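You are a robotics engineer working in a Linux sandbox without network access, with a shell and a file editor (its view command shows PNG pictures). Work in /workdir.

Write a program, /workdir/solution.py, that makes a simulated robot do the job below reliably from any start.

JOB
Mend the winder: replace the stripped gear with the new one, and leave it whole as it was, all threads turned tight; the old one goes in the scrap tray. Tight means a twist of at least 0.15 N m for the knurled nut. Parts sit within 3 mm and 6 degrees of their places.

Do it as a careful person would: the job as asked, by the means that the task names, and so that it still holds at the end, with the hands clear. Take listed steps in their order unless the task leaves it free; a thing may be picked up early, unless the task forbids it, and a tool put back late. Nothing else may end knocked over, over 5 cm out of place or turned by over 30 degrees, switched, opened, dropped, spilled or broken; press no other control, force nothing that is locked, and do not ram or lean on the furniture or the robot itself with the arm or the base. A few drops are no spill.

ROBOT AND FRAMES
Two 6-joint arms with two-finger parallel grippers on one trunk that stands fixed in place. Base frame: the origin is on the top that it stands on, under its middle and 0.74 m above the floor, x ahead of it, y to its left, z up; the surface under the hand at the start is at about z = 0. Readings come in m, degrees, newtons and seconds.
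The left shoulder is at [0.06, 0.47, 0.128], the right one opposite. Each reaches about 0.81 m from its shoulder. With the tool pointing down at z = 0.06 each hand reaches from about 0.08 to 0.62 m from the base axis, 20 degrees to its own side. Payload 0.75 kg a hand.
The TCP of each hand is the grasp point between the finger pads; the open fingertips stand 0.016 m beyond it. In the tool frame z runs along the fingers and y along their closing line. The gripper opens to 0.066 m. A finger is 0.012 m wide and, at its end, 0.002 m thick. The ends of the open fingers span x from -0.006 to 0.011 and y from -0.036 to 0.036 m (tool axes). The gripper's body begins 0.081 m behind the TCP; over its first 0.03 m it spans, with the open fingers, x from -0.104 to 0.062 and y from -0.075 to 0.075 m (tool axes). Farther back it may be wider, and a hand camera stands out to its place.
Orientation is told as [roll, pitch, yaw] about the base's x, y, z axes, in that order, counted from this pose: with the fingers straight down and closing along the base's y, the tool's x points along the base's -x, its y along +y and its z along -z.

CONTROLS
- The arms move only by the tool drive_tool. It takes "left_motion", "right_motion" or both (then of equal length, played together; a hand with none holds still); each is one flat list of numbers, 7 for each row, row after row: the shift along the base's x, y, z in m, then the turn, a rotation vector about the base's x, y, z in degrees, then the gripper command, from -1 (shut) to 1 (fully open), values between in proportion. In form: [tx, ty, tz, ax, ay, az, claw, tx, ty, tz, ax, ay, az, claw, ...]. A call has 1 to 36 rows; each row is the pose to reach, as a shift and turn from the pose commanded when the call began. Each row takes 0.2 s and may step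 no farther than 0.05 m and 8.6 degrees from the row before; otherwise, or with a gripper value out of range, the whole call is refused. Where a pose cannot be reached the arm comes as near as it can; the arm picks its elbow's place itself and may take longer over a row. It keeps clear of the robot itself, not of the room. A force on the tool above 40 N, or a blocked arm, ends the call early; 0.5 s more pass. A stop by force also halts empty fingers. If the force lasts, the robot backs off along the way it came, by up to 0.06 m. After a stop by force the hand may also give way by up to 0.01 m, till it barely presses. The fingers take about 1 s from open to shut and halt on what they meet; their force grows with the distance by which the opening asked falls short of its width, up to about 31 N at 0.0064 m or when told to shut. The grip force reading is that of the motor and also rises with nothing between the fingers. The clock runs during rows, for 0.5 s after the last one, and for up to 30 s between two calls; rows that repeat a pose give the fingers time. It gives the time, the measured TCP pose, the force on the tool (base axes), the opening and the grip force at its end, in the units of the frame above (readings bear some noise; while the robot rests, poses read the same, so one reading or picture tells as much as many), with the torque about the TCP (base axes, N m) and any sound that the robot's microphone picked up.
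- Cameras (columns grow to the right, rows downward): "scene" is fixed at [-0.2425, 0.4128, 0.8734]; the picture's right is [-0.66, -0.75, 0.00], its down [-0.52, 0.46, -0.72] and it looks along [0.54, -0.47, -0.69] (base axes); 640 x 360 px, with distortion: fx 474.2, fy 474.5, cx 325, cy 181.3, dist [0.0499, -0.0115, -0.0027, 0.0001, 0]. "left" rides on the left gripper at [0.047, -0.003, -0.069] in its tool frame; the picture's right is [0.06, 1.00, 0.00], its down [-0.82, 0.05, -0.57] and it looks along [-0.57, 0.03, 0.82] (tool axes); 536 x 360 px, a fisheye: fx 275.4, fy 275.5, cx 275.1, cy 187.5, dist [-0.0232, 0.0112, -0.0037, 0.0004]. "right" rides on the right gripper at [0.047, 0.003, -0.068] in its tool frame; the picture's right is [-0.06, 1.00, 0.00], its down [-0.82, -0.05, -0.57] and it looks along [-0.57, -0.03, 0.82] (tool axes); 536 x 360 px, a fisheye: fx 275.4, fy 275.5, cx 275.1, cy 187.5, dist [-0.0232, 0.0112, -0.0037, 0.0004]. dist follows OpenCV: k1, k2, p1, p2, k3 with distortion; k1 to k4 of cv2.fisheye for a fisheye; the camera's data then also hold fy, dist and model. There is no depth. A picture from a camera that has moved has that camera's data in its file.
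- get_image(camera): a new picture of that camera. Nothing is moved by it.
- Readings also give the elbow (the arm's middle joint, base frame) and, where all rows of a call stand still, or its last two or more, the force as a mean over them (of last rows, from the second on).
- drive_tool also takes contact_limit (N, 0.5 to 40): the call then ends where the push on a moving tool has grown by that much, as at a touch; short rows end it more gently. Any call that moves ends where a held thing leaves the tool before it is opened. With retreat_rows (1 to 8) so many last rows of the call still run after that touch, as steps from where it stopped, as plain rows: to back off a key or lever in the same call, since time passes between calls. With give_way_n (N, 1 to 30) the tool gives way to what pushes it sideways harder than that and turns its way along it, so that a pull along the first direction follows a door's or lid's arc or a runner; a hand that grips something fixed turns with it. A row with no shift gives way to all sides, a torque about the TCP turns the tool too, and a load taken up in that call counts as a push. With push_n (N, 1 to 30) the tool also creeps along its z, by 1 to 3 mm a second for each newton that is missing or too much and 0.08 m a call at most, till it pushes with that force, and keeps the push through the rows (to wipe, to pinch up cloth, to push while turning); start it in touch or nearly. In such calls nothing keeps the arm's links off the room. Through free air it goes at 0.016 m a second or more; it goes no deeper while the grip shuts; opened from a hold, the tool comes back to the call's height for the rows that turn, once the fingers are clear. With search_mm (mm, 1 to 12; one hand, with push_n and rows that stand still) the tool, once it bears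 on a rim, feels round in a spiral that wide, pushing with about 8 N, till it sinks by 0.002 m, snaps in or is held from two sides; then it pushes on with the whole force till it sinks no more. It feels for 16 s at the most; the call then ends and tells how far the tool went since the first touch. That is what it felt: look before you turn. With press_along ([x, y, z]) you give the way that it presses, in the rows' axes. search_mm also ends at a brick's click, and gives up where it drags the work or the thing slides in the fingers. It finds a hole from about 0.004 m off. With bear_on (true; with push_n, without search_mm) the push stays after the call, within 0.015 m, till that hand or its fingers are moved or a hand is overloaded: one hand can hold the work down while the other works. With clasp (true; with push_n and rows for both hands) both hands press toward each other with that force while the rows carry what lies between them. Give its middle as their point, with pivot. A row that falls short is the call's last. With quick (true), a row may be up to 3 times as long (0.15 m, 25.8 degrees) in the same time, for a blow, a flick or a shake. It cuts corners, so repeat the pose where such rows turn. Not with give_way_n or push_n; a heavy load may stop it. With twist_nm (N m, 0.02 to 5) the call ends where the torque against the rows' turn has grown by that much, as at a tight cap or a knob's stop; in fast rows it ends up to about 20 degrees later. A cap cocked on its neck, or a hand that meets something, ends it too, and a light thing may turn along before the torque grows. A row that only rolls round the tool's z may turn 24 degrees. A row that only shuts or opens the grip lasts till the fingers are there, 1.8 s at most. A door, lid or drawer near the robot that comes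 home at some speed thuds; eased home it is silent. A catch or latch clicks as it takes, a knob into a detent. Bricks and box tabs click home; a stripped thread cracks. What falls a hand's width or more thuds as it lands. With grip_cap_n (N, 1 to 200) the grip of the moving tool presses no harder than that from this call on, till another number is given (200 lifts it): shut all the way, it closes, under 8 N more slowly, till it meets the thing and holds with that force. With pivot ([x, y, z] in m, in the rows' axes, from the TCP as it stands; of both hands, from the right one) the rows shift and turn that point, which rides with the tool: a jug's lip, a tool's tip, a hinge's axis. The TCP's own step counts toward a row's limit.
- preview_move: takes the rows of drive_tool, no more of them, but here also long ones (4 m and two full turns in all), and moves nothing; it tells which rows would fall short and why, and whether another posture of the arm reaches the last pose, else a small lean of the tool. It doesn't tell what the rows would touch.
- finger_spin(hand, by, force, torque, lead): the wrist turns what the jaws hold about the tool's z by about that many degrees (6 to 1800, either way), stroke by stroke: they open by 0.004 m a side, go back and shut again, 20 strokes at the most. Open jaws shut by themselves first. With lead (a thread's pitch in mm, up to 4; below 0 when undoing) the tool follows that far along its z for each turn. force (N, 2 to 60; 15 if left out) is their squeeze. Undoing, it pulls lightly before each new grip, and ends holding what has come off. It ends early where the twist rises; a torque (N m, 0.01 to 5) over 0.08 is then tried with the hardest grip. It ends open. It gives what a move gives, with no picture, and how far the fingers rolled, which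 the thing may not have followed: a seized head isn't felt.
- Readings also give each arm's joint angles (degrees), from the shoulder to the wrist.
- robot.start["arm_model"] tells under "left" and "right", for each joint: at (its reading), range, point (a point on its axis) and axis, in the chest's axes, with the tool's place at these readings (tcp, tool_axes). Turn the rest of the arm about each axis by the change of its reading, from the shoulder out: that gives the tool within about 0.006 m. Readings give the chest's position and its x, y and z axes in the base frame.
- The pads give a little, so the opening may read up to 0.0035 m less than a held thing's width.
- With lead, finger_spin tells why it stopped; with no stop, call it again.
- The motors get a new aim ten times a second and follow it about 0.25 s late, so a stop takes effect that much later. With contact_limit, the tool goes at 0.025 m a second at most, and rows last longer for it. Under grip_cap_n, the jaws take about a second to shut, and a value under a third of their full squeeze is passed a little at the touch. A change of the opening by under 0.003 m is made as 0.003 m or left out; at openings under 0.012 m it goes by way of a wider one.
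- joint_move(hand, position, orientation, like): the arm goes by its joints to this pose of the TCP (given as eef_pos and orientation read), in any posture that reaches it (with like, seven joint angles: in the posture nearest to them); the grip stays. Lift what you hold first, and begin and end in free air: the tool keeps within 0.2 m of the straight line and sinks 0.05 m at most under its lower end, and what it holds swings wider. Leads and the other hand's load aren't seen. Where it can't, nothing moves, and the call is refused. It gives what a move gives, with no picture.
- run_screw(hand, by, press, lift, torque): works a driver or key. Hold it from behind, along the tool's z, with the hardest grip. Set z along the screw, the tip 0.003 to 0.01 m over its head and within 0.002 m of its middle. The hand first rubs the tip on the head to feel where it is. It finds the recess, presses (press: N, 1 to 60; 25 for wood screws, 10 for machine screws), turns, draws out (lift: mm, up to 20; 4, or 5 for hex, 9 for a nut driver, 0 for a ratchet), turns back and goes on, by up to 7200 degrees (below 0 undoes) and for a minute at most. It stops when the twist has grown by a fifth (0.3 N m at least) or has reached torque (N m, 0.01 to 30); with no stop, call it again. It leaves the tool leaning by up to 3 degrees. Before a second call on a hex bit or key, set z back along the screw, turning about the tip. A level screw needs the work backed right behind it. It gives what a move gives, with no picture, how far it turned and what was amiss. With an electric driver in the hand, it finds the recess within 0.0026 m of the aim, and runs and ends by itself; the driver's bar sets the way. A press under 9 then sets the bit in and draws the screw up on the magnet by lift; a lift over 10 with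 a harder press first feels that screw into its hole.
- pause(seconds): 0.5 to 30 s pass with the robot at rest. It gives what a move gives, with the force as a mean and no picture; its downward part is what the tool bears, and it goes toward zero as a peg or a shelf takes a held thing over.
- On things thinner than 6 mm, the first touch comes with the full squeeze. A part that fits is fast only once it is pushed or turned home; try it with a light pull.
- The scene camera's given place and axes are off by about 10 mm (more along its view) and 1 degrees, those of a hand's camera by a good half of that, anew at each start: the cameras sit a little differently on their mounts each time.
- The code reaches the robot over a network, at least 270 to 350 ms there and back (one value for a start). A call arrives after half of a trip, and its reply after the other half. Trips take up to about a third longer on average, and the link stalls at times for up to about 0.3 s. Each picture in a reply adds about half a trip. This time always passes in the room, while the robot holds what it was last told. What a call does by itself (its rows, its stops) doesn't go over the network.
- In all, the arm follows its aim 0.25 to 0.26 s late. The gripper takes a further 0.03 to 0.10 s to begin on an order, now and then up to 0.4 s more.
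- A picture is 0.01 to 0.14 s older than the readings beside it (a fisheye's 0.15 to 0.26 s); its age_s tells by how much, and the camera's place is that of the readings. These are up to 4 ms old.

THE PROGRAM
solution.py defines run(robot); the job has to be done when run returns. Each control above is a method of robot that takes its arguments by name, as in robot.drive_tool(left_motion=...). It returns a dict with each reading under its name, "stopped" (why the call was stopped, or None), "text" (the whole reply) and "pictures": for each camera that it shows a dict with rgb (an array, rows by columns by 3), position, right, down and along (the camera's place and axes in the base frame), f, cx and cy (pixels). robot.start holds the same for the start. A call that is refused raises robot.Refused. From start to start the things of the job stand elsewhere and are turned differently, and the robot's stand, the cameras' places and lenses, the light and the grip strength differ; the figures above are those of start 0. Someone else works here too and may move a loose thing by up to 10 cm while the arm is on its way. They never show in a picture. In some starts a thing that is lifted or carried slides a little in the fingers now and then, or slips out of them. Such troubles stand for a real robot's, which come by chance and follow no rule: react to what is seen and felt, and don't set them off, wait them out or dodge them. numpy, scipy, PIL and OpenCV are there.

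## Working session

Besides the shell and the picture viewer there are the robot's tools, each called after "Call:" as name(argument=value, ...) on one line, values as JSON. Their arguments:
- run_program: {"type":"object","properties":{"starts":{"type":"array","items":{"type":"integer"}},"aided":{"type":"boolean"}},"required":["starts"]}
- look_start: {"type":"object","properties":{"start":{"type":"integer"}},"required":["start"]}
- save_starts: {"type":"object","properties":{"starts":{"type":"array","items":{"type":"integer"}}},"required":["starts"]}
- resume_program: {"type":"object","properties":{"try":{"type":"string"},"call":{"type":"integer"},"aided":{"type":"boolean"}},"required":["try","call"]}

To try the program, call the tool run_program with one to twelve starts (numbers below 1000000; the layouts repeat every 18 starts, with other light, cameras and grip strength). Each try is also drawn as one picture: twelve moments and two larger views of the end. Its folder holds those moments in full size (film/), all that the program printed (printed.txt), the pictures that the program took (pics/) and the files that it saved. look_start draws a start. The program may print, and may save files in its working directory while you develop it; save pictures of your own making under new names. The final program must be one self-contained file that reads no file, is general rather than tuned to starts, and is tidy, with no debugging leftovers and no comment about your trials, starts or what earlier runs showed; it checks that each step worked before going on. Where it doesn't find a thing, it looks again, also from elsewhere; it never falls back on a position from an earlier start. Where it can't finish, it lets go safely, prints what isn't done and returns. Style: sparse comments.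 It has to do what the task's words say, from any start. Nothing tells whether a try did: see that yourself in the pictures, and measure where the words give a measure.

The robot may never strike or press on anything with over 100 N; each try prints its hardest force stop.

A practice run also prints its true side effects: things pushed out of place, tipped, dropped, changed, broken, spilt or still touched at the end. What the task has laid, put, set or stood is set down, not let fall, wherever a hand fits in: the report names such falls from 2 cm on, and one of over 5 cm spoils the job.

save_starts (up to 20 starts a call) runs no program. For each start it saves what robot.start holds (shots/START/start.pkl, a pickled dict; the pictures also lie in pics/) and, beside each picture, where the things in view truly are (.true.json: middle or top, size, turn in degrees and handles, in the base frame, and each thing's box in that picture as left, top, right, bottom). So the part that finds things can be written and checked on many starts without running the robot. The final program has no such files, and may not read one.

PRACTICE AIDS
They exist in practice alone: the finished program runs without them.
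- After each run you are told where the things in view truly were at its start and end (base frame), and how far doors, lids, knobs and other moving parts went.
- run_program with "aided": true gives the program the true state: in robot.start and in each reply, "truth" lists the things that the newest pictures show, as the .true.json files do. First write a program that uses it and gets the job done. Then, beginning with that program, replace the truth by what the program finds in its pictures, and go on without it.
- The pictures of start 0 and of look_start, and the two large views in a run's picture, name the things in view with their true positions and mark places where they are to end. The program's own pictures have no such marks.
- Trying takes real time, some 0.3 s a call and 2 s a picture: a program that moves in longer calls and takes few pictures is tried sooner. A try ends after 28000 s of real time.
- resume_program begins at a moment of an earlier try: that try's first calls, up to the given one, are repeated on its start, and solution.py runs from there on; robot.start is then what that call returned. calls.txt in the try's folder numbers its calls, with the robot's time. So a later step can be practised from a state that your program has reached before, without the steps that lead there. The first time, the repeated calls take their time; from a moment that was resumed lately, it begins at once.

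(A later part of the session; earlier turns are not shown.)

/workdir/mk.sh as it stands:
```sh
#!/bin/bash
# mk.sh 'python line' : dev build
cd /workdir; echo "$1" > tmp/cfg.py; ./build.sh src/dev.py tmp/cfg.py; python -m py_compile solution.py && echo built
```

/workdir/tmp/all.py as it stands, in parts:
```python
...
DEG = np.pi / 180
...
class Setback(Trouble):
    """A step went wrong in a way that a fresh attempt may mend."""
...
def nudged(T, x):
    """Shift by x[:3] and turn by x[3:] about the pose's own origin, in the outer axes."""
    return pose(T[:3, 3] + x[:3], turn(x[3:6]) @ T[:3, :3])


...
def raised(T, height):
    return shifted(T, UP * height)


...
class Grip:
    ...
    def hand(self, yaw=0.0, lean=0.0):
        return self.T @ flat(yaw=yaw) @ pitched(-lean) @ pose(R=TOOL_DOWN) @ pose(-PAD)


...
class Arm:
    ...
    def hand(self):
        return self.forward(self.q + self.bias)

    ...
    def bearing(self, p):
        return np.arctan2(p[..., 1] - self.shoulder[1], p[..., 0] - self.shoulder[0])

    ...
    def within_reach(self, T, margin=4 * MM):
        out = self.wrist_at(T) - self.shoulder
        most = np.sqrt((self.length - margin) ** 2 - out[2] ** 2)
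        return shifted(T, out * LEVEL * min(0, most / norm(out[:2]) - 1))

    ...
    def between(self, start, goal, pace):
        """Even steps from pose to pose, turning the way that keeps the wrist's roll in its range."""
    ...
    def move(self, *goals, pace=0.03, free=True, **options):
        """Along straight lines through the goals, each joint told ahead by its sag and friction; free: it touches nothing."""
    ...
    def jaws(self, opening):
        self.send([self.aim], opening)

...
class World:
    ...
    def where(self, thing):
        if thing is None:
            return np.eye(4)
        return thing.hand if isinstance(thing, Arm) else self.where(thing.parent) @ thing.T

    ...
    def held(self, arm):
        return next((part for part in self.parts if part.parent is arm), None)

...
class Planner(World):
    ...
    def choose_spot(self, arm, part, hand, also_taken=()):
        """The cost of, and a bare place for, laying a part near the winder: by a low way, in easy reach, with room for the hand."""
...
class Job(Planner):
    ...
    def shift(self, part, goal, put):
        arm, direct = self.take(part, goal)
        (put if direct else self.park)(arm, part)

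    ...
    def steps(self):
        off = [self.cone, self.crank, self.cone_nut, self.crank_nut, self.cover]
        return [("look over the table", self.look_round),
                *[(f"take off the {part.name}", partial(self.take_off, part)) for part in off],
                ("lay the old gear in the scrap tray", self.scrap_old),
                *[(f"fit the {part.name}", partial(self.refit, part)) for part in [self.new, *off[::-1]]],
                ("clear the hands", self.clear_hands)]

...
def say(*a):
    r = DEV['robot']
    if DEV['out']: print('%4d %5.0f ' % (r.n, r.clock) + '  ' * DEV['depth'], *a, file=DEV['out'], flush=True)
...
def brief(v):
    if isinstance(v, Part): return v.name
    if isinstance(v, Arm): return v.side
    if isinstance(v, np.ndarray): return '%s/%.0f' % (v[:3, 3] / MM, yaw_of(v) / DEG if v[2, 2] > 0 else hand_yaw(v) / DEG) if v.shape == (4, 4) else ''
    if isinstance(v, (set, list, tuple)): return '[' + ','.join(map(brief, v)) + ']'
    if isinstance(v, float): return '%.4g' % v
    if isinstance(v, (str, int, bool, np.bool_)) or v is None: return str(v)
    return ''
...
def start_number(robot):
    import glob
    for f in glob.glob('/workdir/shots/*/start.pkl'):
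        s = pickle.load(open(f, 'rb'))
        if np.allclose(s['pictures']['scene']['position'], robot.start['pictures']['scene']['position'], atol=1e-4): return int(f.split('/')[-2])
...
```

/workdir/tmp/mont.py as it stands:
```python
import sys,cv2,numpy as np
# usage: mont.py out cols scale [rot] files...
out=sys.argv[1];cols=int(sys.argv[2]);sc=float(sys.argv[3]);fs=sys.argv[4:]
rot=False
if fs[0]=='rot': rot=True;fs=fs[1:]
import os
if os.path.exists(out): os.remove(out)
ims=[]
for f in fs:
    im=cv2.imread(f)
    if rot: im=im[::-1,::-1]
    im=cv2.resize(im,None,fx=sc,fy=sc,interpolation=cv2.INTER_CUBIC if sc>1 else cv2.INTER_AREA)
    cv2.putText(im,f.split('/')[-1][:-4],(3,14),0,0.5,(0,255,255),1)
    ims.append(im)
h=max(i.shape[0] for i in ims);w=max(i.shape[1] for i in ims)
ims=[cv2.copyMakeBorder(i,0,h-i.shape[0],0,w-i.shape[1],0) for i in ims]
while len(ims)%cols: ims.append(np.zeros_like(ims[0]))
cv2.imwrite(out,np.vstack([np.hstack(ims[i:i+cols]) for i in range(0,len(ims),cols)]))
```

View /workdir/tmp/a.png

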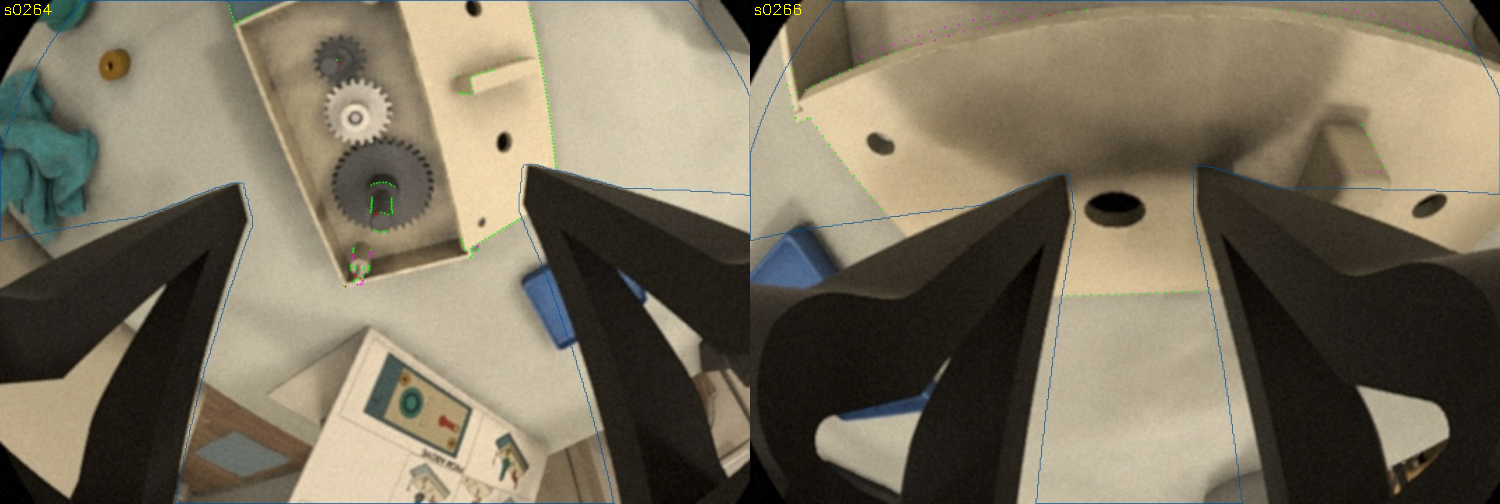

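```bash
cd /workdir && cat > tmp/drop.py <<'E'
def inject(job, part, share, tilt, times=1):
    """dev only: lets the part go on its next way"""
    travel, left = job.travel, [times]
    def dropping(arm, goal, opening=None):
        if job.held(arm) is part and left[0]:
            left[0] -= 1
            way = arm.between(arm.hand, goal, 0.01); H = way[int(share * (len(way) - 1))]
            H = raised(H, max(0, arm.hand[2, 3] - H[2, 3]))
            if share: travel(arm, H)
            if tilt:
                b = arm.bearing(arm.hand[:3, 3])
                arm.move(nudged(arm.hand, np.r_[0, 0, 0.01, np.sin(b) * tilt * DEG, -np.cos(b) * tilt * DEG, 0]), pace=.02)
            say('DROP', part.name, brief(job.where(part)))
            arm.jaws(arm.gap + 0.03); arm.move(arm.within_reach(raised(arm.hand, 0.0 if part is not job.cone else 0.03)), free=False); arm.jaws(0)
            raise Setback('the held thing left the tool')
        return travel(arm, goal, opening)
    job.__dict__['travel'] = dropping
Job.__getstate__ = lambda s: {k: v for k, v in s.__dict__.items() if k != 'travel'}
E
cat > tmp/scene1.py <<'E'
PLAN = {18: ('cone', .8, 0), 19: ('cone', .8, 35), 20: ('cone', .3, 0), 21: ('cone', 0, 0),
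        22: ('crank', .8, 0), 23: ('crank', .8, 35), 24: ('crank', .3, 0), 26: ('crank', 0, 0),
        27: ('new', .9, 0), 29: ('new', .9, 40), 30: ('new', .5, 25), 31: ('new', .2, 40)}
def SCENE(job, steps):
    name, share, tilt = PLAN[start_number(job.robot)]
    part = getattr(job, name); inject(job, part, share, tilt)
    if name == 'cone': return [steps[k] for k in (0, 1, 12, 13)]
    if name == 'crank': return [steps[k] for k in (0, 1, 2, 11, 13)]
    def move_new():
        if job.new.parent is None and not job.new.fallen and job.__dict__.get('moved'): return True
        job.moved = True
        job.shift(job.new, None, job.park)
    return [steps[0], ('move the new gear', move_new), steps[13]]
E
./mk.sh "$(cat tmp/drop.py tmp/scene1.py)"; python tmp/mock.py 19 | tail -3; python tmp/mock.py 23 | tail -3;  python tmp/mock.py 29 | tail -3
```

```text
built
Setback: the held thing left the tool.
The winder is mended.
19 sim time 89
Setback: the held thing left the tool.
The winder is mended.
23 sim time 112
Setback: the held thing left the tool.
The winder is mended.
29 sim time 59
```

Call:
run_program(starts=[18,19,20,21,22,23,24,26,27,29,30,31], aided=true)

```text
start 18: the program ran to its end; ended at 187 s after 96 calls; force stops 0; side effects: none; picture: runs/016_start18/film.png
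truly, at the start (base frame, m): yarn winder middle [0.251, -0.088, 0.058], turned -58.0 degrees; crank gear middle [0.222, -0.042, 0.048], turned -58.0 degrees; new gear middle [0.31, 0.138, 0.017], turned -93.0 degrees; gear cover middle [0.243, -0.076, 0.055], turned -58.0 degrees; knurled nut middle [0.224, 0.018, 0.056], turned -58.0 degrees; knurled nut middle [0.263, -0.171, 0.056], turned -58.0 degrees; winder crank middle [0.21, -0.022, 0.089], turned -58.0 degrees; winding cone middle [0.273, -0.123, 0.103], turned -58.0 degrees; scrap tray inside top [0.279, -0.348, 0.004], turned -71.0 degrees; yellow plug lead middle [0.354, -0.567, 0.002]; scrap tray middle [0.279, -0.348, 0.018], turned -71.0 degrees; yellow plug middle [0.494, -0.553, 0.006], turned -130.0 degrees; yellow plug middle [0.494, -0.581, 0.006], turned 109.0 degrees; white plug lead middle [0.354, -0.615, 0.002]; white plug middle [0.494, -0.601, 0.006], turned 129.0 degrees; yellow plug middle [0.222, -0.553, 0.006], turned -130.0 degrees
truly, at the end (base frame, m): yarn winder middle [0.251, -0.088, 0.058], turned -58.0 degrees; crank gear middle [0.222, -0.042, 0.048], turned -58.0 degrees; new gear middle [0.31, 0.138, 0.017], turned -93.0 degrees; gear cover middle [0.243, -0.075, 0.055], turned -58.0 degrees; knurled nut middle [0.223, 0.018, 0.056], turned -58.0 degrees; knurled nut middle [0.264, -0.171, 0.056], turned -58.0 degrees; winder crank middle [0.21, -0.022, 0.089], turned -58.0 degrees; winding cone middle [0.273, -0.123, 0.103], turned -96.0 degrees; scrap tray inside top [0.283, -0.354, 0.004], turned -71.0 degrees; scrap tray middle [0.283, -0.354, 0.018], turned -71.0 degrees; yellow plug middle [0.222, -0.553, 0.006], turned -130.0 degrees; yellow plug lead middle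 [0.354, -0.567, 0.002]; yellow plug middle [0.222, -0.581, 0.006], turned 109.0 degrees; white plug middle [0.222, -0.601, 0.006], turned 129.0 degrees; white plug lead middle [0.354, -0.615, 0.002]; white plug middle [0.222, -0.629, 0.006], turned 104.0 degrees
Setback: the held thing left the tool.
Setback: stopped in row 10 (right hand): the force on the tool changed by as much as was asked; the commanded pose now lies on the row's line, as far along as the tool got.
Setback: stopped in row 9 (right hand): the force on the tool changed by as much as was asked; the commanded pose now lies on the row's line, as far along as the tool got.
Setback: stopped in row 10 (right hand): the force on the tool changed by as much as was asked; the commanded pose now lies on the row's line, as far along as the tool got.
Setback: the cone is not where it should be.
The winder is mended.

start 19: the program ran to its end; ended at 149 s after 78 calls; force stops 0; side effects: none; picture: runs/016_start19/film.png
truly, at the start (base frame, m): yarn winder middle [0.241, -0.017, 0.058], turned -87.0 degrees; new gear middle [0.269, 0.234, 0.017], turned -120.0 degrees; gear cover middle [0.241, -0.002, 0.055], turned -87.0 degrees; knurled nut middle [0.269, 0.09, 0.056], turned -87.0 degrees; knurled nut middle [0.213, -0.095, 0.056], turned -87.0 degrees; winder crank middle [0.237, 0.061, 0.089], turned -87.0 degrees; winding cone middle [0.244, -0.058, 0.103], turned -87.0 degrees; scrap tray inside top [0.26, -0.335, 0.004], turned -109.0 degrees; scrap tray middle [0.26, -0.335, 0.018], turned -109.0 degrees; winder leaflet middle [0.589, 0.272, 0.133], turned -83.0 degrees; yellow plug lead middle [0.354, -0.517, 0.002]; blue spares tray middle [0.269, 0.234,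 0.007], turned -120.0 degrees; yellow plug middle [0.222, -0.503, 0.006], turned -130.0 degrees; teal t-shirt middle [0.619, -0.262, 0.03], its own corners (two of the hem, then the upper outer ends) [[0.627, -0.301, 0.004], [0.572, -0.288, 0.001], [0.615, -0.2, 0.001], [0.685, -0.325, 0.001]], the middle of its top edge [0.661, -0.265, 0.003], 20% lying open; yellow plug middle [0.222, -0.531, 0.006], turned 109.0 degrees; white plug lead middle [0.354, -0.565, 0.002]
truly, at the end (base frame, m): yarn winder middle [0.241, -0.017, 0.058], turned -87.0 degrees; new gear middle [0.269, 0.234, 0.017], turned -120.0 degrees; gear cover middle [0.241, -0.002, 0.055], turned -87.0 degrees; knurled nut middle [0.269, 0.09, 0.056], turned -87.0 degrees; knurled nut middle [0.213, -0.095, 0.056], turned -87.0 degrees; winder crank middle [0.237, 0.061, 0.089], turned -87.0 degrees; winding cone middle [0.244, -0.058, 0.103], turned -88.0 degrees; scrap tray inside top [0.26, -0.335, 0.004], turned -109.0 degrees; yellow plug middle [0.222, -0.503, 0.006], turned -130.0 degrees; yellow plug lead middle [0.354, -0.517, 0.002]; scrap tray middle [0.26, -0.335, 0.018], turned -109.0 degrees; yellow plug middle [0.222, -0.531, 0.006], turned 109.0 degrees; white plug middle [0.222, -0.551, 0.006], turned 129.0 degrees; white plug lead middle [0.354, -0.565, 0.002]; white plug middle [0.222, -0.579, 0.006], turned 104.0 degrees; red plug middle [0.222, -0.599, 0.006], turned -125.0 degrees
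Setback: the held thing left the tool.
Setback: the cone is not where it should be.
The winder is mended.

start 20: the program ran to its end; ended at 125 s after 70 calls; force stops 0; side effects: none; picture: runs/016_start20/film.png
truly, at the start (base frame, m): yarn winder middle [0.25, -0.076, 0.058], turned -61.0 degrees; crank gear middle [0.223, -0.028, 0.048], turned -61.0 degrees; new gear middle [0.269, 0.159, 0.017], turned -89.0 degrees; gear cover middle [0.243, -0.063, 0.055], turned -61.0 degrees; knurled nut middle [0.228, 0.031, 0.056], turned -61.0 degrees; knurled nut middle [0.259, -0.16, 0.056], turned -61.0 degrees; winder crank middle [0.213, -0.009, 0.089], turned -61.0 degrees; winding cone middle [0.27, -0.112, 0.103], turned -61.0 degrees; scrap tray inside top [0.277, -0.337, 0.004], turned -102.0 degrees; scrap tray middle [0.277, -0.337, 0.018], turned -102.0 degrees; yellow plug lead middle [0.354, -0.567, 0.002]; yellow plug middle [0.222, -0.553, 0.006], turned -130.0 degrees; yellow plug middle [0.222, -0.581, 0.006], turned 109.0 degrees; yellow plug middle [0.494, -0.553, 0.006], turned -130.0 degrees; white plug lead middle [0.354, -0.615, 0.002]; white plug middle [0.222, -0.601, 0.006], turned 129.0 degrees
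truly, at the end (base frame, m): yarn winder middle [0.25, -0.076, 0.058], turned -61.0 degrees; crank gear middle [0.223, -0.028, 0.048], turned -61.0 degrees; new gear middle [0.269, 0.159, 0.017], turned -89.0 degrees; gear cover middle [0.243, -0.063, 0.055], turned -61.0 degrees; knurled nut middle [0.228, 0.031, 0.056], turned -61.0 degrees; knurled nut middle [0.259, -0.16, 0.056], turned -61.0 degrees; winder crank middle [0.213, -0.009, 0.089], turned -61.0 degrees; winding cone middle [0.27, -0.112, 0.103], turned -78.0 degrees; scrap tray inside top [0.277, -0.337, 0.004], turned -102.0 degrees; scrap tray middle [0.277, -0.337, 0.018], turned -102.0 degrees; yellow plug middle [0.222, -0.553, 0.006], turned -130.0 degrees; yellow plug lead middle [0.354, -0.567, 0.002]; yellow plug middle [0.222, -0.581, 0.006], turned 109.0 degrees; white plug middle [0.222, -0.601, 0.006], turned 129.0 degrees; white plug lead middle [0.354, -0.615, 0.002]; white plug middle [0.222, -0.629, 0.006], turned 104.0 degrees
Setback: the held thing left the tool.
The winder is mended.

start 21: the program ran to its end; ended at 129 s after 70 calls; force stops 0; side effects: none; picture: runs/016_start21/film.png
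truly, at the start (base frame, m): yarn winder middle [0.333, -0.104, 0.058], turned -64.0 degrees; crank gear middle [0.309, -0.054, 0.048], turned -64.0 degrees; new gear middle [0.315, 0.205, 0.017], turned -113.0 degrees; gear cover middle [0.327, -0.09, 0.055], turned -64.0 degrees; knurled nut middle [0.318, 0.005, 0.056], turned -64.0 degrees; knurled nut middle [0.337, -0.188, 0.056], turned -64.0 degrees; winder crank middle [0.3, -0.034, 0.089], turned -64.0 degrees; winding cone middle [0.351, -0.141, 0.103], turned -64.0 degrees; scrap tray inside top [0.268, -0.376, 0.004], turned -78.0 degrees; scrap tray middle [0.268, -0.376, 0.018], turned -78.0 degrees; winder leaflet middle [0.6, 0.275, 0.133], turned -86.0 degrees; yellow plug middle [0.222, -0.553, 0.006], turned -130.0 degrees; yellow plug lead middle [0.354, -0.567, 0.002]; yellow plug middle [0.222, -0.581, 0.006], turned 109.0 degrees; white plug middle [0.222, -0.601, 0.006], turned 129.0 degrees; blue spares tray middle [0.315, 0.205, 0.007], turned -113.0 degrees
truly, at the end (base frame, m): yarn winder middle [0.333, -0.104, 0.058], turned -64.0 degrees; crank gear middle [0.309, -0.054, 0.048], turned -64.0 degrees; new gear middle [0.315, 0.205, 0.017], turned -113.0 degrees; gear cover middle [0.327, -0.091, 0.055], turned -64.0 degrees; knurled nut middle [0.318, 0.005, 0.056], turned -64.0 degrees; knurled nut middle [0.336, -0.188, 0.056], turned -64.0 degrees; winder crank middle [0.3, -0.034, 0.089], turned -64.0 degrees; winding cone middle [0.351, -0.141, 0.103], turned -64.0 degrees; scrap tray inside top [0.268, -0.376, 0.004], turned -78.0 degrees; scrap tray middle [0.268, -0.376, 0.018], turned -78.0 degrees; yellow plug middle [0.222, -0.553, 0.006], turned -130.0 degrees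; yellow plug lead middle [0.354, -0.567, 0.002]; yellow plug middle [0.222, -0.581, 0.006], turned 109.0 degrees; white plug middle [0.222, -0.601, 0.006], turned 129.0 degrees; white plug lead middle [0.354, -0.615, 0.002]; white plug middle [0.222, -0.629, 0.006], turned 104.0 degrees
Setback: the held thing left the tool.
The winder is mended.

start 22: the program ran to its end; ended at 437 s after 186 calls; force stops 0; side effects: none; picture: runs/016_start22/film.png
truly, at the start (base frame, m): yarn winder middle [0.253, -0.11, 0.058], turned -121.0 degrees; crank gear middle [0.281, -0.063, 0.048], turned -121.0 degrees; new gear middle [0.268, 0.206, 0.017], turned -65.0 degrees; gear cover middle [0.26, -0.098, 0.055], turned -121.0 degrees; knurled nut middle [0.334, -0.037, 0.056], turned -121.0 degrees; knurled nut middle [0.185, -0.16, 0.056], turned -121.0 degrees; winder crank middle [0.292, -0.044, 0.089], turned -121.0 degrees; winding cone middle [0.232, -0.146, 0.103], turned -121.0 degrees; scrap tray inside top [0.291, -0.38, 0.004], turned -128.0 degrees; scrap tray middle [0.291, -0.38, 0.018], turned -128.0 degrees; yellow plug middle [0.222, -0.553, 0.006], turned -130.0 degrees; yellow plug lead middle [0.354, -0.567, 0.002]; yellow plug middle [0.222, -0.581, 0.006], turned 109.0 degrees; white plug middle [0.222, -0.601, 0.006], turned 129.0 degrees; white plug lead middle [0.354, -0.615, 0.002]; white plug middle [0.222, -0.629, 0.006], turned 104.0 degrees
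truly, at the end (base frame, m): yarn winder middle [0.253, -0.11, 0.058], turned -121.0 degrees; crank gear middle [0.28, -0.063, 0.048], turned -122.0 degrees; spindle gear middle [0.232, -0.146, 0.044], turned -121.0 degrees; new gear middle [0.268, 0.206, 0.017], turned -65.0 degrees; gear cover middle [0.26, -0.097, 0.055], turned -121.0 degrees; knurled nut middle [0.334, -0.037, 0.056], turned -120.0 degrees; knurled nut middle [0.185, -0.16, 0.056], turned -120.0 degrees; winder crank middle [0.292, -0.044, 0.089], turned -121.0 degrees; winding cone middle [0.326, -0.24, 0.047], turned -91.0 degrees; scrap tray inside top [0.291, -0.38, 0.004], turned -128.0 degrees; scrap tray middle [0.291, -0.38, 0.018], turned -128.0 degrees; yellow plug middle [0.222, -0.553, 0.006], turned -130.0 degrees; yellow plug lead middle [0.354, -0.567, 0.002]; yellow plug middle [0.222, -0.581, 0.006], turned 109.0 degrees; white plug middle [0.222, -0.601, 0.006], turned 129.0 degrees; white plug lead middle [0.354, -0.615, 0.002]
Setback: the held thing left the tool.
Setback: stopped in row 3 (right hand): the force on the tool changed by as much as was asked; the commanded pose now lies on the row's line, as far along as the tool got.
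Setback: stopped in row 2 (right hand): the force on the tool changed by as much as was asked; the commanded pose now lies on the row's line, as far along as the tool got.
Setback: stopped in row 3 (right hand): the force on the tool changed by as much as was asked; the commanded pose now lies on the row's line, as far along as the tool got.
Setback: stopped in row 4 (right hand): the force on the tool changed by as much as was asked; the commanded pose now lies on the row's line, as far along as the tool got.
Setback: stopped in row 3 (right hand): the force on the tool changed by as much as was asked; the commanded pose now lies on the row's line, as far along as the tool got.
Setback: the crank is not where it should be.
Setback: the right hand was held up on its way.
The winder is mended.

start 23: the program ran to its end; ended at 136 s after 69 calls; force stops 0; side effects: none; picture: runs/016_start23/film.png
truly, at the start (base frame, m): yarn winder middle [0.194, -0.085, 0.058], turned -125.0 degrees; crank gear middle [0.226, -0.04, 0.048], turned -125.0 degrees; new gear middle [0.31, 0.157, 0.017], turned -119.0 degrees; gear cover middle [0.203, -0.073, 0.055], turned -125.0 degrees; knurled nut middle [0.282, -0.018, 0.056], turned -125.0 degrees; knurled nut middle [0.123, -0.129, 0.056], turned -125.0 degrees; winder crank middle [0.239, -0.022, 0.089], turned -125.0 degrees; winding cone middle [0.17, -0.119, 0.103], turned -125.0 degrees; scrap tray inside top [0.276, -0.35, 0.004], turned -73.0 degrees; yellow plug lead middle [0.354, -0.567, 0.002]; white plug lead middle [0.354, -0.615, 0.002]; scrap tray middle [0.276, -0.35, 0.018], turned -73.0 degrees; yellow plug middle [0.222, -0.553, 0.006], turned -130.0 degrees; yellow plug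 middle [0.494, -0.553, 0.006], turned -130.0 degrees; yellow plug middle [0.222, -0.581, 0.006], turned 109.0 degrees; yellow plug middle [0.494, -0.581, 0.006], turned 109.0 degrees
truly, at the end (base frame, m): yarn winder middle [0.194, -0.085, 0.058], turned -125.0 degrees; crank gear middle [0.226, -0.04, 0.048], turned -125.0 degrees; spindle gear middle [0.17, -0.119, 0.044], turned -125.0 degrees; new gear middle [0.31, 0.157, 0.017], turned -119.0 degrees; gear cover middle [0.203, -0.073, 0.055], turned -125.0 degrees; knurled nut middle [0.282, -0.018, 0.056], turned -125.0 degrees; knurled nut middle [0.123, -0.129, 0.056], turned -125.0 degrees; winder crank middle [0.239, -0.022, 0.089], turned -125.0 degrees; winding cone middle [0.392, -0.295, 0.047], turned -121.0 degrees; scrap tray inside top [0.276, -0.35, 0.004], turned -73.0 degrees; scrap tray middle [0.276, -0.35, 0.018], turned -73.0 degrees; yellow plug middle [0.222, -0.553, 0.006], turned -130.0 degrees; yellow plug lead middle [0.354, -0.567, 0.002]; yellow plug middle [0.222, -0.581, 0.006], turned 109.0 degrees; white plug middle [0.222, -0.601, 0.006], turned 129.0 degrees; white plug lead middle [0.354, -0.615, 0.002]
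Setback: the held thing left the tool.
The winder is mended.

start 24: the program ran to its end; ended at 167 s after 91 calls; force stops 0; side effects: none; picture: runs/016_start24/film.png
truly, at the start (base frame, m): yarn winder middle [0.31, -0.09, 0.058], turned -90.0 degrees; new gear middle [0.264, 0.181, 0.017], turned -65.0 degrees; gear cover middle [0.31, -0.075, 0.055], turned -90.0 degrees; knurled nut middle [0.344, 0.015, 0.056], turned -90.0 degrees; knurled nut middle [0.277, -0.167, 0.056], turned -90.0 degrees; winder crank middle [0.311, -0.013, 0.089], turned -90.0 degrees; winding cone middle [0.31, -0.131, 0.103], turned -90.0 degrees; scrap tray inside top [0.28, -0.382, 0.004], turned -89.0 degrees; scrap tray middle [0.28, -0.382, 0.018], turned -89.0 degrees; yellow plug lead middle [0.354, -0.567, 0.002]; yellow plug middle [0.222, -0.553, 0.006], turned -130.0 degrees; yellow plug middle [0.222, -0.581, 0.006], turned 109.0 degrees; yellow plug middle [0.494, -0.553, 0.006], turned -130.0 degrees; teal t-shirt middle [0.619, -0.312, 0.03], its own corners (two of the hem, then the upper outer ends) [[0.627, -0.351, 0.004], [0.572, -0.338, 0.001], [0.615, -0.25, 0.001], [0.685, -0.375, 0.001]], the middle of its top edge [0.661, -0.315, 0.003], 20% lying open; white plug lead middle [0.354, -0.615, 0.002]; white plug middle [0.222, -0.601, 0.006], turned 129.0 degrees
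truly, at the end (base frame, m): yarn winder middle [0.31, -0.09, 0.058], turned -90.0 degrees; crank gear middle [0.311, -0.035, 0.048], turned -90.0 degrees; spindle gear middle [0.31, -0.131, 0.044], turned -90.0 degrees; new gear middle [0.264, 0.181, 0.017], turned -65.0 degrees; gear cover middle [0.31, -0.075, 0.055], turned -90.0 degrees; knurled nut middle [0.344, 0.015, 0.056], turned -90.0 degrees; knurled nut middle [0.277, -0.167, 0.056], turned -90.0 degrees; winder crank middle [0.311, -0.013, 0.089], turned -90.0 degrees; winding cone middle [0.439, -0.17, 0.047], turned -61.0 degrees; scrap tray inside top [0.28, -0.382, 0.004], turned -89.0 degrees; scrap tray middle [0.28, -0.382, 0.018], turned -89.0 degrees; yellow plug middle [0.222, -0.553, 0.006], turned -130.0 degrees; yellow plug lead middle [0.354, -0.567, 0.002]; yellow plug middle [0.222, -0.581, 0.006], turned 109.0 degrees; white plug middle [0.222, -0.601, 0.006], turned 129.0 degrees; white plug lead middle [0.354, -0.615, 0.002]
Setback: the held thing left the tool.
The winder is mended.

start 26: the program ran to its end; ended at 159 s after 86 calls; force stops 0; side effects: none; picture: runs/016_start26/film.png
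truly, at the start (base frame, m): yarn winder middle [0.16, -0.075, 0.058], turned -76.0 degrees; crank gear middle [0.147, -0.022, 0.048], turned -76.0 degrees; new gear middle [0.243, 0.162, 0.017], turned -102.0 degrees; gear cover middle [0.156, -0.061, 0.055], turned -76.0 degrees; knurled nut middle [0.167, 0.035, 0.056], turned -76.0 degrees; knurled nut middle [0.146, -0.158, 0.056], turned -76.0 degrees; winder crank middle [0.141, 0.0, 0.089], turned -76.0 degrees; winding cone middle [0.169, -0.115, 0.103], turned -76.0 degrees; scrap tray inside top [0.243, -0.338, 0.004], turned -95.0 degrees; scrap tray middle [0.243, -0.338, 0.018], turned -95.0 degrees; yellow plug lead middle [0.304, -0.567, 0.002]; yellow plug middle [0.444, -0.553, 0.006], turned -130.0 degrees; white plug lead middle [0.304, -0.615, 0.002]; yellow plug middle [0.172, -0.553, 0.006], turned -130.0 degrees; yellow plug middle [0.444, -0.581, 0.006], turned 109.0 degrees; white plug middle [0.444, -0.601, 0.006], turned 129.0 degrees
truly, at the end (base frame, m): yarn winder middle [0.16, -0.075, 0.058], turned -76.0 degrees; spindle gear middle [0.169, -0.115, 0.044], turned -77.0 degrees; new gear middle [0.243, 0.162, 0.017], turned -102.0 degrees; gear cover middle [0.156, -0.061, 0.055], turned -76.0 degrees; knurled nut middle [0.167, 0.035, 0.056], turned -76.0 degrees; knurled nut middle [0.146, -0.158, 0.056], turned -76.0 degrees; winder crank middle [0.142, 0.0, 0.089], turned -77.0 degrees; winding cone middle [0.434, -0.161, 0.047], turned -88.0 degrees; scrap tray inside top [0.243, -0.338, 0.004], turned -95.0 degrees; scrap tray middle [0.243, -0.338, 0.018], turned -95.0 degrees; yellow plug lead middle [0.304, -0.567, 0.002]; yellow plug middle [0.444, -0.553, 0.006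], turned -130.0 degrees; yellow plug middle [0.172, -0.553, 0.006], turned -130.0 degrees; white plug lead middle [0.304, -0.615, 0.002]; yellow plug middle [0.444, -0.581, 0.006], turned 109.0 degrees; yellow plug middle [0.172, -0.581, 0.006], turned 109.0 degrees
Setback: the held thing left the tool.
The winder is mended.

start 27: the program ran to its end; ended at 232 s after 110 calls; force stops 1, the hardest at 53 N; side effects: none; picture: runs/016_start27/film.png
truly, at the start (base frame, m): yarn winder middle [0.166, 0.007, 0.058], turned -87.0 degrees; crank gear middle [0.163, 0.062, 0.048], turned -87.0 degrees; new gear middle [0.293, 0.239, 0.017], turned -102.0 degrees; gear cover middle [0.165, 0.022, 0.055], turned -87.0 degrees; knurled nut middle [0.193, 0.114, 0.056], turned -87.0 degrees; knurled nut middle [0.137, -0.072, 0.056], turned -87.0 degrees; winder crank middle [0.162, 0.084, 0.089], turned -87.0 degrees; winding cone middle [0.168, -0.034, 0.103], turned -87.0 degrees; scrap tray inside top [0.282, -0.25, 0.004], turned -112.0 degrees; scrap tray middle [0.282, -0.25, 0.018], turned -112.0 degrees; blue spares tray middle [0.293, 0.239, 0.007], turned -102.0 degrees; yellow plug middle [0.222, -0.453, 0.006], turned -130.0 degrees; winder leaflet middle [0.566, 0.288, 0.133], turned -75.0 degrees; yellow plug lead middle [0.354, -0.467, 0.002]; yellow plug middle [0.222, -0.481, 0.006], turned 109.0 degrees; teal t-shirt middle [0.619, -0.213, 0.03], its own corners (two of the hem, then the upper outer ends) [[0.627, -0.251, 0.004], [0.572, -0.238, 0.001], [0.615, -0.15, 0.001], [0.685, -0.275, 0.001]], the middle of its top edge [0.661, -0.215, 0.003], 20% lying open
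truly, at the end (base frame, m): yarn winder middle [0.166, 0.007, 0.058], turned -87.0 degrees; new gear middle [0.288, 0.137, 0.013], turned -99.0 degrees; gear cover middle [0.165, 0.022, 0.055], turned -87.0 degrees; knurled nut middle [0.193, 0.113, 0.056], turned -87.0 degrees; knurled nut middle [0.137, -0.072, 0.056], turned -87.0 degrees; winder crank middle [0.162, 0.084, 0.089], turned -86.0 degrees; winding cone middle [0.168, -0.034, 0.104], turned -74.0 degrees; scrap tray inside top [0.282, -0.25, 0.004], turned -112.0 degrees; yellow plug lead middle [0.354, -0.467, 0.002]; yellow plug middle [0.222, -0.453, 0.006], turned -130.0 degrees; yellow plug middle [0.222, -0.481, 0.006], turned 109.0 degrees; white plug lead middle [0.354, -0.515, 0.002]; white plug middle [0.222, -0.501, 0.006], turned 129.0 degrees; white plug middle [0.222, -0.529, 0.006], turned 104.0 degrees; red plug middle [0.222, -0.549, 0.006], turned -126.0 degrees; red plug lead middle [0.354, -0.563, 0.002]
Setback: the held thing left the tool.
Setback: the right hand was held up on its way.
Setback: the right hand was held up on its way.
Setback: the new gear is not where it should be.
Setback: the right hand was held up on its way.
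Setback: the right hand was held up on its way.
Setback: the right hand was held up on its way.
Setback: the right hand was held up on its way.
Setback: the right hand was held up on its way.
Setback: stopped in row 4 (right hand): the force on the tool passed its limit at 53 N (the readings are from after the stop); the commanded pose is now the measured one.
Setback: the right hand was held up on its way.
Setback: the right hand was held up on its way.
Stopped: the step kept going wrong. Not done: move the new gear; clear the hands.

start 29: the program ran to its end; ended at 144 s after 62 calls; force stops 0; side effects: none; picture: runs/016_start29/film.png
truly, at the start (base frame, m): yarn winder middle [0.288, -0.068, 0.058], turned -95.0 degrees; new gear middle [0.266, 0.226, 0.017], turned -99.0 degrees; gear cover middle [0.29, -0.053, 0.055], turned -95.0 degrees; knurled nut middle [0.33, 0.034, 0.056], turned -95.0 degrees; knurled nut middle [0.249, -0.142, 0.056], turned -95.0 degrees; winder crank middle [0.295, 0.01, 0.089], turned -95.0 degrees; winding cone middle [0.285, -0.108, 0.103], turned -95.0 degrees; scrap tray inside top [0.278, -0.308, 0.004], turned -95.0 degrees; yellow plug lead middle [0.354, -0.517, 0.002]; scrap tray middle [0.278, -0.308, 0.018], turned -95.0 degrees; white plug lead middle [0.354, -0.565, 0.002]; yellow plug middle [0.222, -0.503, 0.006], turned -130.0 degrees; yellow plug middle [0.494, -0.503, 0.006], turned -130.0 degrees; yellow plug middle [0.222, -0.531, 0.006], turned 109.0 degrees; yellow plug middle [0.494, -0.531, 0.006], turned 109.0 degrees; white plug middle [0.222, -0.551, 0.006], turned 129.0 degrees
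truly, at the end (base frame, m): yarn winder middle [0.288, -0.068, 0.058], turned -95.0 degrees; new gear middle [0.377, 0.123, 0.013], turned -99.0 degrees; gear cover middle [0.29, -0.053, 0.055], turned -95.0 degrees; knurled nut middle [0.33, 0.034, 0.056], turned -95.0 degrees; knurled nut middle [0.249, -0.142, 0.056], turned -95.0 degrees; winder crank middle [0.295, 0.01, 0.089], turned -95.0 degrees; winding cone middle [0.285, -0.108, 0.103], turned -95.0 degrees; scrap tray inside top [0.278, -0.308, 0.004], turned -95.0 degrees; yellow plug middle [0.222, -0.503, 0.006], turned -130.0 degrees; yellow plug lead middle [0.354, -0.517, 0.002]; yellow plug middle [0.222, -0.531, 0.006], turned 109.0 degrees; scrap tray middle [0.278, -0.308, 0.018], turned -95.0 degrees; white plug middle [0.222, -0.551, 0.006], turned 129.0 degrees; white plug lead middle [0.354, -0.565, 0.002]; white plug middle [0.222, -0.579, 0.006], turned 104.0 degrees; red plug middle [0.222, -0.599, 0.006], turned -126.0 degrees
Setback: the held thing left the tool.
Stopped: the new gear is nowhere to be seen. Not done: move the new gear; clear the hands.

start 30: the program ran to its end; ended at 181 s after 78 calls; force stops 0; side effects: none; picture: runs/016_start30/film.png
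truly, at the start (base frame, m): yarn winder middle [0.311, -0.085, 0.058], turned -148.0 degrees; crank gear middle [0.358, -0.056, 0.048], turned -148.0 degrees; new gear middle [0.271, 0.175, 0.017], turned -91.0 degrees; gear cover middle [0.324, -0.077, 0.055], turned -148.0 degrees; knurled nut middle [0.418, -0.057, 0.056], turned -148.0 degrees; knurled nut middle [0.229, -0.097, 0.056], turned -148.0 degrees; winder crank middle [0.377, -0.044, 0.089], turned -148.0 degrees; winding cone middle [0.277, -0.106, 0.103], turned -148.0 degrees; scrap tray inside top [0.268, -0.301, 0.004], turned -95.0 degrees; scrap tray middle [0.268, -0.301, 0.018], turned -95.0 degrees; winder leaflet middle [0.585, 0.183, 0.133], turned -93.0 degrees; yellow plug middle [0.222, -0.553, 0.006], turned -130.0 degrees; teal t-shirt middle [0.619, -0.313, 0.03], its own corners (two of the hem, then the upper outer ends) [[0.627, -0.351, 0.004], [0.572, -0.338, 0.001], [0.615, -0.25, 0.001], [0.685, -0.375, 0.001]], the middle of its top edge [0.661, -0.315, 0.003], 20% lying open; yellow plug lead middle [0.354, -0.567, 0.002]; yellow plug middle [0.222, -0.581, 0.006], turned 109.0 degrees; blue spares tray middle [0.271, 0.175, 0.007], turned -91.0 degrees
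truly, at the end (base frame, m): yarn winder middle [0.311, -0.085, 0.058], turned -148.0 degrees; crank gear middle [0.358, -0.056, 0.048], turned -148.0 degrees; new gear middle [0.23, 0.007, 0.013], turned -67.0 degrees; gear cover middle [0.324, -0.077, 0.055], turned -148.0 degrees; knurled nut middle [0.418, -0.057, 0.056], turned -148.0 degrees; knurled nut middle [0.229, -0.097, 0.056], turned -148.0 degrees; winder crank middle [0.377, -0.044, 0.089], turned -148.0 degrees; winding cone middle [0.277, -0.106, 0.103], turned -148.0 degrees; scrap tray inside top [0.268, -0.301, 0.004], turned -95.0 degrees; yellow plug middle [0.222, -0.553, 0.006], turned -130.0 degrees; yellow plug lead middle [0.354, -0.567, 0.002]; scrap tray middle [0.268, -0.301, 0.018], turned -95.0 degrees; yellow plug middle [0.222, -0.581, 0.006], turned 109.0 degrees; white plug middle [0.222, -0.601, 0.006], turned 129.0 degrees; white plug lead middle [0.354, -0.615, 0.002]; white plug middle [0.222, -0.629, 0.006], turned 104.0 degrees
Setback: the held thing left the tool.
The winder is mended.

start 31: the program ran to its end; ended at 65 s after 33 calls; force stops 0; side effects: none; picture: runs/016_start31/film.png
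truly, at the start (base frame, m): yarn winder middle [0.141, -0.078, 0.058], turned -96.0 degrees; crank gear middle [0.147, -0.023, 0.048], turned -96.0 degrees; new gear middle [0.296, 0.159, 0.017], turned -68.0 degrees; gear cover middle [0.142, -0.063, 0.055], turned -96.0 degrees; knurled nut middle [0.184, 0.024, 0.056], turned -96.0 degrees; knurled nut middle [0.1, -0.151, 0.056], turned -96.0 degrees; winder crank middle [0.149, -0.001, 0.089], turned -96.0 degrees; winding cone middle [0.137, -0.118, 0.103], turned -96.0 degrees; scrap tray inside top [0.272, -0.341, 0.004], turned -91.0 degrees; scrap tray middle [0.272, -0.341, 0.018], turned -91.0 degrees; yellow plug lead middle [0.354, -0.567, 0.002]; yellow plug middle [0.222, -0.553, 0.006], turned -130.0 degrees; white plug lead middle [0.354, -0.615, 0.002]; yellow plug middle [0.494, -0.553, 0.006], turned -130.0 degrees; yellow plug middle [0.222, -0.581, 0.006], turned 109.0 degrees; yellow plug middle [0.494, -0.581, 0.006], turned 109.0 degrees
truly, at the end (base frame, m): yarn winder middle [0.141, -0.078, 0.058], turned -96.0 degrees; crank gear middle [0.147, -0.023, 0.048], turned -96.0 degrees; new gear middle [0.147, 0.119, 0.013], turned -61.0 degrees; gear cover middle [0.142, -0.063, 0.055], turned -96.0 degrees; knurled nut middle [0.184, 0.024, 0.056], turned -96.0 degrees; knurled nut middle [0.1, -0.151, 0.056], turned -96.0 degrees; winder crank middle [0.149, -0.001, 0.089], turned -96.0 degrees; winding cone middle [0.137, -0.118, 0.103], turned -96.0 degrees; scrap tray inside top [0.272, -0.341, 0.004], turned -91.0 degrees; scrap tray middle [0.272, -0.341, 0.018], turned -91.0 degrees; yellow plug middle [0.222, -0.553, 0.006], turned -130.0 degrees; yellow plug lead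 middle [0.354, -0.567, 0.002]; yellow plug middle [0.222, -0.581, 0.006], turned 109.0 degrees; white plug middle [0.222, -0.601, 0.006], turned 129.0 degrees; white plug lead middle [0.354, -0.615, 0.002]; white plug middle [0.222, -0.629, 0.006], turned 104.0 degrees
Setback: the left hand was held up on its way.
The winder is mended.
```

```bash
cd /workdir; cat > tmp/ev.sh <<'E'
# ev.sh RUN [from] [to]: the main events of a run
awk -v a=${2:-0} -v b=${3:-99999} 'BEGIN{on=0} /^ *[0-9]+ +[0-9]+ /{on=($1>=a && $1<=b)} on' /workdir/runs/$1/dev.txt | grep -vE "best \[|evidence|trial |choose_spot.*[0-9]/-?[0-9]+ ->|picture |  teeth|withdraw|RAISED in (take|park|put_on|find|discard|free_hands|survey)|search [lr]" | sed -E 's/ +/ /g; s/-> None //; s/\[ /[/g; s/look (left|right)( [a-z ]+)? -> \[[a-z ,]*\]/look\2/; s/the force on the tool changed by.*/contact/' | cut -c1-${4:-150}
E
sh tmp/ev.sh 016_start18 11 62
```

```text
 11 27 travel left [300. 446.5 280. ]/0 0.066 hand [300. 447.3 278.8]/-0 lean 0.3 j7 -5 Fz 0.2 gap 65.9
 12 32 travel right [280.4 -115.5 184. ]/122 0.0576 hand [281.3 -114.3 182. ]/122 lean 0.2 j7 -63 Fz -1.4 gap 58.0
 13 32 look cone winder 0.87 cone 0.66
 cone: true [41.3 0.1 103. ] yaw 0 tilt 0 | err [-0.3 -0.1 0. ] yaw 0.0 tilt 0.0
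 15 36 look cone winder 0.82 cone 0.59
 cone: true [41.3 0.1 103. ] yaw 0 tilt 0 | err [-0.3 -0.1 0. ] yaw 0.0 tilt 0.0
 16 38 align [273.2 -119.3 125. ]/121 -> 0.002987 miss [-0.2 -0.6 1.5]
 17 40 jaws 0 hand [273.8 -118.9 123.6]/121 lean 0.6 j7 -61 Fz -0.0 gap 33.8
 18 40 look cone winder 0.92 cone 0.64
 cone: true [41.3 0.1 103. ] yaw 0 tilt 0 | err [0.9 0.8 -0. ] yaw -0.0 tilt 2.3
 19 42 !! drive_tool {} ['heard: pop'] 
 20 42 look cone winder 0.95 cone 0.60
 cone: true [41.9 1. 124. ] yaw 0 tilt 0 | err [0.8 0. -0.2] yaw -0.1 tilt 2.0
 20 42 park right cone
 20 42 choose_spot right cover [9.9 0. 24. ]/90 -> [0.3927,[455. -190. 0.]/-105] tilt 0
 20 42 choose_spot right cone [-2.2 0.5 67.5]/-180 [] -> [0.146,[170. -205. 0.]/-60] tilt 0
 21 46 travel right [190.4 -186. 144.3]/120 hand [191.3 -187.3 144.4]/120 lean 2.5 j7 -52 Fz -1.0 gap 33.8
 21 46 DROP cone [191.9 -189.3 76.9]/-60
 22 47 jaws 0.0638 hand [191.4 -186.8 144.4]/120 lean 2.3 j7 -52 Fz -0.4 gap 63.8
 24 50 jaws 0 hand [191.5 -186.6 176.5]/121 lean 2.3 j7 -53 Fz -1.5 gap 0.0
 24 50 free_hands 
 26 53 jaws 0.018 hand [191.7 -187.2 176.8]/121 lean 2.5 j7 -53 Fz -0.2 gap 18.1
 27 55 find cone
 28 58 travel right [186.4 -204.1 220. ]/65 0.066 hand [185.6 -204.7 220.6]/65 lean 0.1 j7 1 Fz 1.0 gap 65.7
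 29 58 look winder 0.79
 winder: abs err [1.5 3.9] yaw -0.4 true [251. -88.] -58
 29 58 look cone winder 0.82 cone 0.85
 cone: true [119.6 -84.2 24. ] yaw -95 tilt 102 | err [-0.7 0.4 -1.1] yaw 110.5 tilt 107.1
 29 58 -> True true [119.6 -84.2 24. ] yaw -95 tilt 102 | err [-0.7 0.4 -1.1] yaw 110.5 tilt 107.1
 30 62 travel right [241.2 -238.1 134.8]/104 0.066 hand [239.9 -237.4 134.6]/105 lean 0.3 j7 -51 Fz 0.7 gap 65.7
 31 62 look winder 0.81
 winder: abs err [1.8 3.8] yaw -0.2 true [251. -88.] -58
 31 62 look cone winder 0.82 cone 0.48 / winder 0.83
 cone: true [119.6 -84.2 24. ] yaw -95 tilt 102 | err [0.3 -0.3 3.7] yaw 108.8 tilt 96.9
 31 62 -> True true [119.6 -84.2 24. ] yaw -95 tilt 102 | err [0.3 -0.3 3.7] yaw 108.8 tilt 96.9
 31 62 ===== 2 fit the cone
 31 62 take cone [274.4 -119. 56. ]/-58
 31 62 choose_spot right cone [-7.3 0. 64.4]/-0 -> [0.2798,[170. -235. 2.1]/-60] tilt 10
 31 62 choose_grip cone [274.4 -119. 56. ]/-58 -> [right,,[-7.3 0. 64.4]/-0,False] lean 65
 32 70 travel right [257.1 -243.3 95.9]/-44 0.0576 hand [256.6 -242.1 95.1]/-44 lean 31.9 j7 61 Fz -1.2 gap 57.8
 33 70 look cone winder 0.91 cone 0.82
 cone: true [119.6 -84.2 24. ] yaw -95 tilt 102 | err [-0.5 -1.1 1.2] yaw 109.8 tilt 101.9
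 34 75 !! drive_tool {'contact_limit': 20} ["stopped in row 10 (right hand): contact
 34 75 free_hands 
 36 77 jaws 0.0575 hand [254.8 -245.5 36.3]/-43 lean 37.5 j7 45 Fz 1.4 gap 57.5
 37 79 take cone [273.6 -120.9 56. ]/-59
 37 79 choose_spot right cone [-7.5 0. 63.7]/-0 -> [0.3021,[215. -235. 0.6]/0] tilt 3
 37 79 choose_grip cone [273.6 -120.9 56. ]/-59 -> [right,,[-7.5 0. 63.7]/-0,False] lean 70
 38 81 travel right [254.5 -244.4 95.9]/-44 0.0576 hand [254. -244.4 94.7]/-44 lean 31.7 j7 59 Fz -0.3 gap 57.8
 39 81 look cone winder 0.92 cone 0.77
 cone: true [119.6 -84.2 24. ] yaw -95 tilt 102 | err [-0.3 -1.2 1.1] yaw 109.6 tilt 101.3
 40 86 !! drive_tool {'contact_limit': 20} ["stopped in row 9 (right hand): contact
 40 86 free_hands 
 42 88 jaws 0.0575 hand [255.4 -244.4 36.8]/-43 lean 31.8 j7 51 Fz 1.6 gap 57.5
 43 90 take cone [274.2 -121.2 56. ]/-59
 43 90 choose_spot right cone [-7.5 0. 63.7]/-0 -> [0.3019,[215. -235. 0.6]/0] tilt 3
 43 90 choose_grip cone [274.2 -121.2 56. ]/-59 -> [right,,[-7.5 0. 63.7]/-0,False] lean 70
 44 92 travel right [254.8 -244.9 95.5]/-44 0.0576 hand [254.6 -244.6 95.7]/-45 lean 31.1 j7 60 Fz 0.0 gap 57.8
 45 92 look cone winder 0.92 cone 0.75
 cone: true [119.6 -84.2 24. ] yaw -95 tilt 102 | err [-0.3 -1.1 2.1] yaw 109.6 tilt 102.3
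 46 97 !! drive_tool {'contact_limit': 20} ["stopped in row 10 (right hand): contact
 46 97 free_hands 
 48 99 jaws 0.0578 hand [255.5 -244.6 37. ]/-43 lean 32.8 j7 50 Fz 1.1 gap 57.8
 49 101 take cone [274. -121. 56.]/-59
 49 101 choose_spot right cone [-7.5 0. 63.7]/-0 -> [0.3026,[215. -235. 0.6]/0] tilt 3
 49 101 choose_grip cone [274. -121. 56.]/-59 -> [right,,[-7.5 0. 63.7]/-0,False] lean 70
 50 103 travel right [254.8 -244.7 96.8]/-44 0.0576 hand [255.4 -245.6 95.8]/-44 lean 31.9 j7 59 Fz 0.2 gap 57.8
 51 103 look cone winder 0.90 cone 0.77
 cone: true [119.6 -84.2 24. ] yaw -95 tilt 102 | err [-0.5 -1.3 2.8] yaw 109.4 tilt 103.6
 53 108 look cone winder 0.67 cone 0.37 / winder 0.69
 cone: true [119.6 -84.2 24. ] yaw -95 tilt 102 | err [-0.6 -2.3 2.8] yaw 109.2 tilt 103.6
 53 108 look cone winder 0.70 cone 0.34 / winder 0.72
 cone: true [119.6 -84.2 24. ] yaw -95 tilt 102 | err [-1.4 -1.3 -0.2] yaw 108.3 tilt 101.0
 53 108 -> True true [119.6 -84.2 24. ] yaw -95 tilt 102 | err [-1.4 -1.3 -0.2] yaw 108.3 tilt 101.0
 54 111 align [255. -243.4 28. ]/-45 -> 0.004407 miss [2.8 -1.4 -6.9]
 55 112 jaws 0 hand [256.3 -237.8 34.8]/-44 lean 31.4 j7 52 Fz 18.2 gap 34.4
 56 112 look cone winder 0.80 cone 0.27 / winder 0.79
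 cone: true [118.6 -80. 24. ] yaw -96 tilt 103 | err [-1.7 -0.5 -0.3] yaw 109.5 tilt 100.9
 56 112 look cone winder 0.82 cone 0.33 / winder 0.80
 cone: true [118.6 -80. 24. ] yaw -96 tilt 103 | err [-1.6 -0.5 -0.3] yaw 109.6 tilt 100.8
 58 115 look cone winder 0.83 cone 0.34 / winder 0.78
 cone: true [120.3 -81.1 33. ] yaw -95 tilt 103 | err [-2. -0.1 -0.4] yaw 107.8 tilt 100.2
 58 115 look cone winder 0.82 cone 0.31 / winder 0.78
 cone: true [120.3 -81.1 33. ] yaw -95 tilt 103 | err [-1.9 0. -0.5] yaw 107.9 tilt 100.0
 58 115 free_hands 
 61 119 look cone winder 0.84 cone 0.34 / winder 0.84
 cone: true [123.3 -78.2 49. ] yaw -95 tilt 102 | err [-2.1 -0.2 -0.3] yaw 107.2 tilt 99.0
 61 119 look cone winder 0.85 cone 0.38 / winder 0.84
 cone: true [123.3 -78.2 49. ] yaw -95 tilt 102 | err [-2.1 -0.2 -0.3] yaw 107.3 tilt 98.9
 61 119 park right cone
 61 119 choose_spot right cover [9.9 0. 24. ]/90 -> [0.3899,[455. -190. 0.]/-105] tilt 0
 61 119 choose_spot right cone [-13.5 -0.3 59.5]/2 [] -> [0.3559,[185. -235. 3.]/-60] tilt 15
 62 125 travel right [186. -236.7 79. ]/-58 None hand [186.9 -236.9 74.5]/-59 lean 55.8 j7 154 Fz 0.2 gap 34.4
```

```bash
cd /workdir && R=runs/016_start18; python tmp/mont.py tmp/a.png 3 0.45 $R/s0031.jpg $R/s0033.jpg $R/s0053.jpg $R/s0058.jpg $R/s0063.jpg $R/film/$(ls $R/film | sed -n 7p); sh tmp/ev.sh 016_start18 63 76 | grep -v "look\|true"
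```

```text
 64 127 lower right [187.2 -236.9 60.3]/-57 0.04634 7 7 -> False hand [186.1 -236.7 62.1]/-56 lean 57.8 j7 153 Fz 12.5 gap 34.4
 66 130 jaws 0.0524 hand [186.6 -236.6 62.2]/-56 lean 58.0 j7 153 Fz -0.1 gap 52.5
 67 132 find cone
 68 138 travel right [182.7 -258. 220. ]/60 0.066 hand [183. -257.5 218.6]/60 lean 0.3 j7 1 Fz -0.3 gap 65.9
 70 142 travel right [191.6 -250.1 169. ]/112 0.066 hand [191.7 -250.1 165.3]/111 lean 0.1 j7 -51 Fz -1.5 gap 65.9
 71 142 take cone [276.1 -120.3 56. ]/-58
 71 142 choose_grip cone [276.1 -120.3 56. ]/-58 -> [right,,[0. 0. 69.]/62,True] lean 0
 72 147 travel right [187. -237.5 128.6]/62 0.0576 hand [188.1 -237.8 127.2]/62 lean 1.3 j7 -0 Fz 0.3 gap 58.0
 76 154 align [184.6 -236.6 69.5]/62 -> 0.002889 miss [-0.5 1.1 2.1]
```

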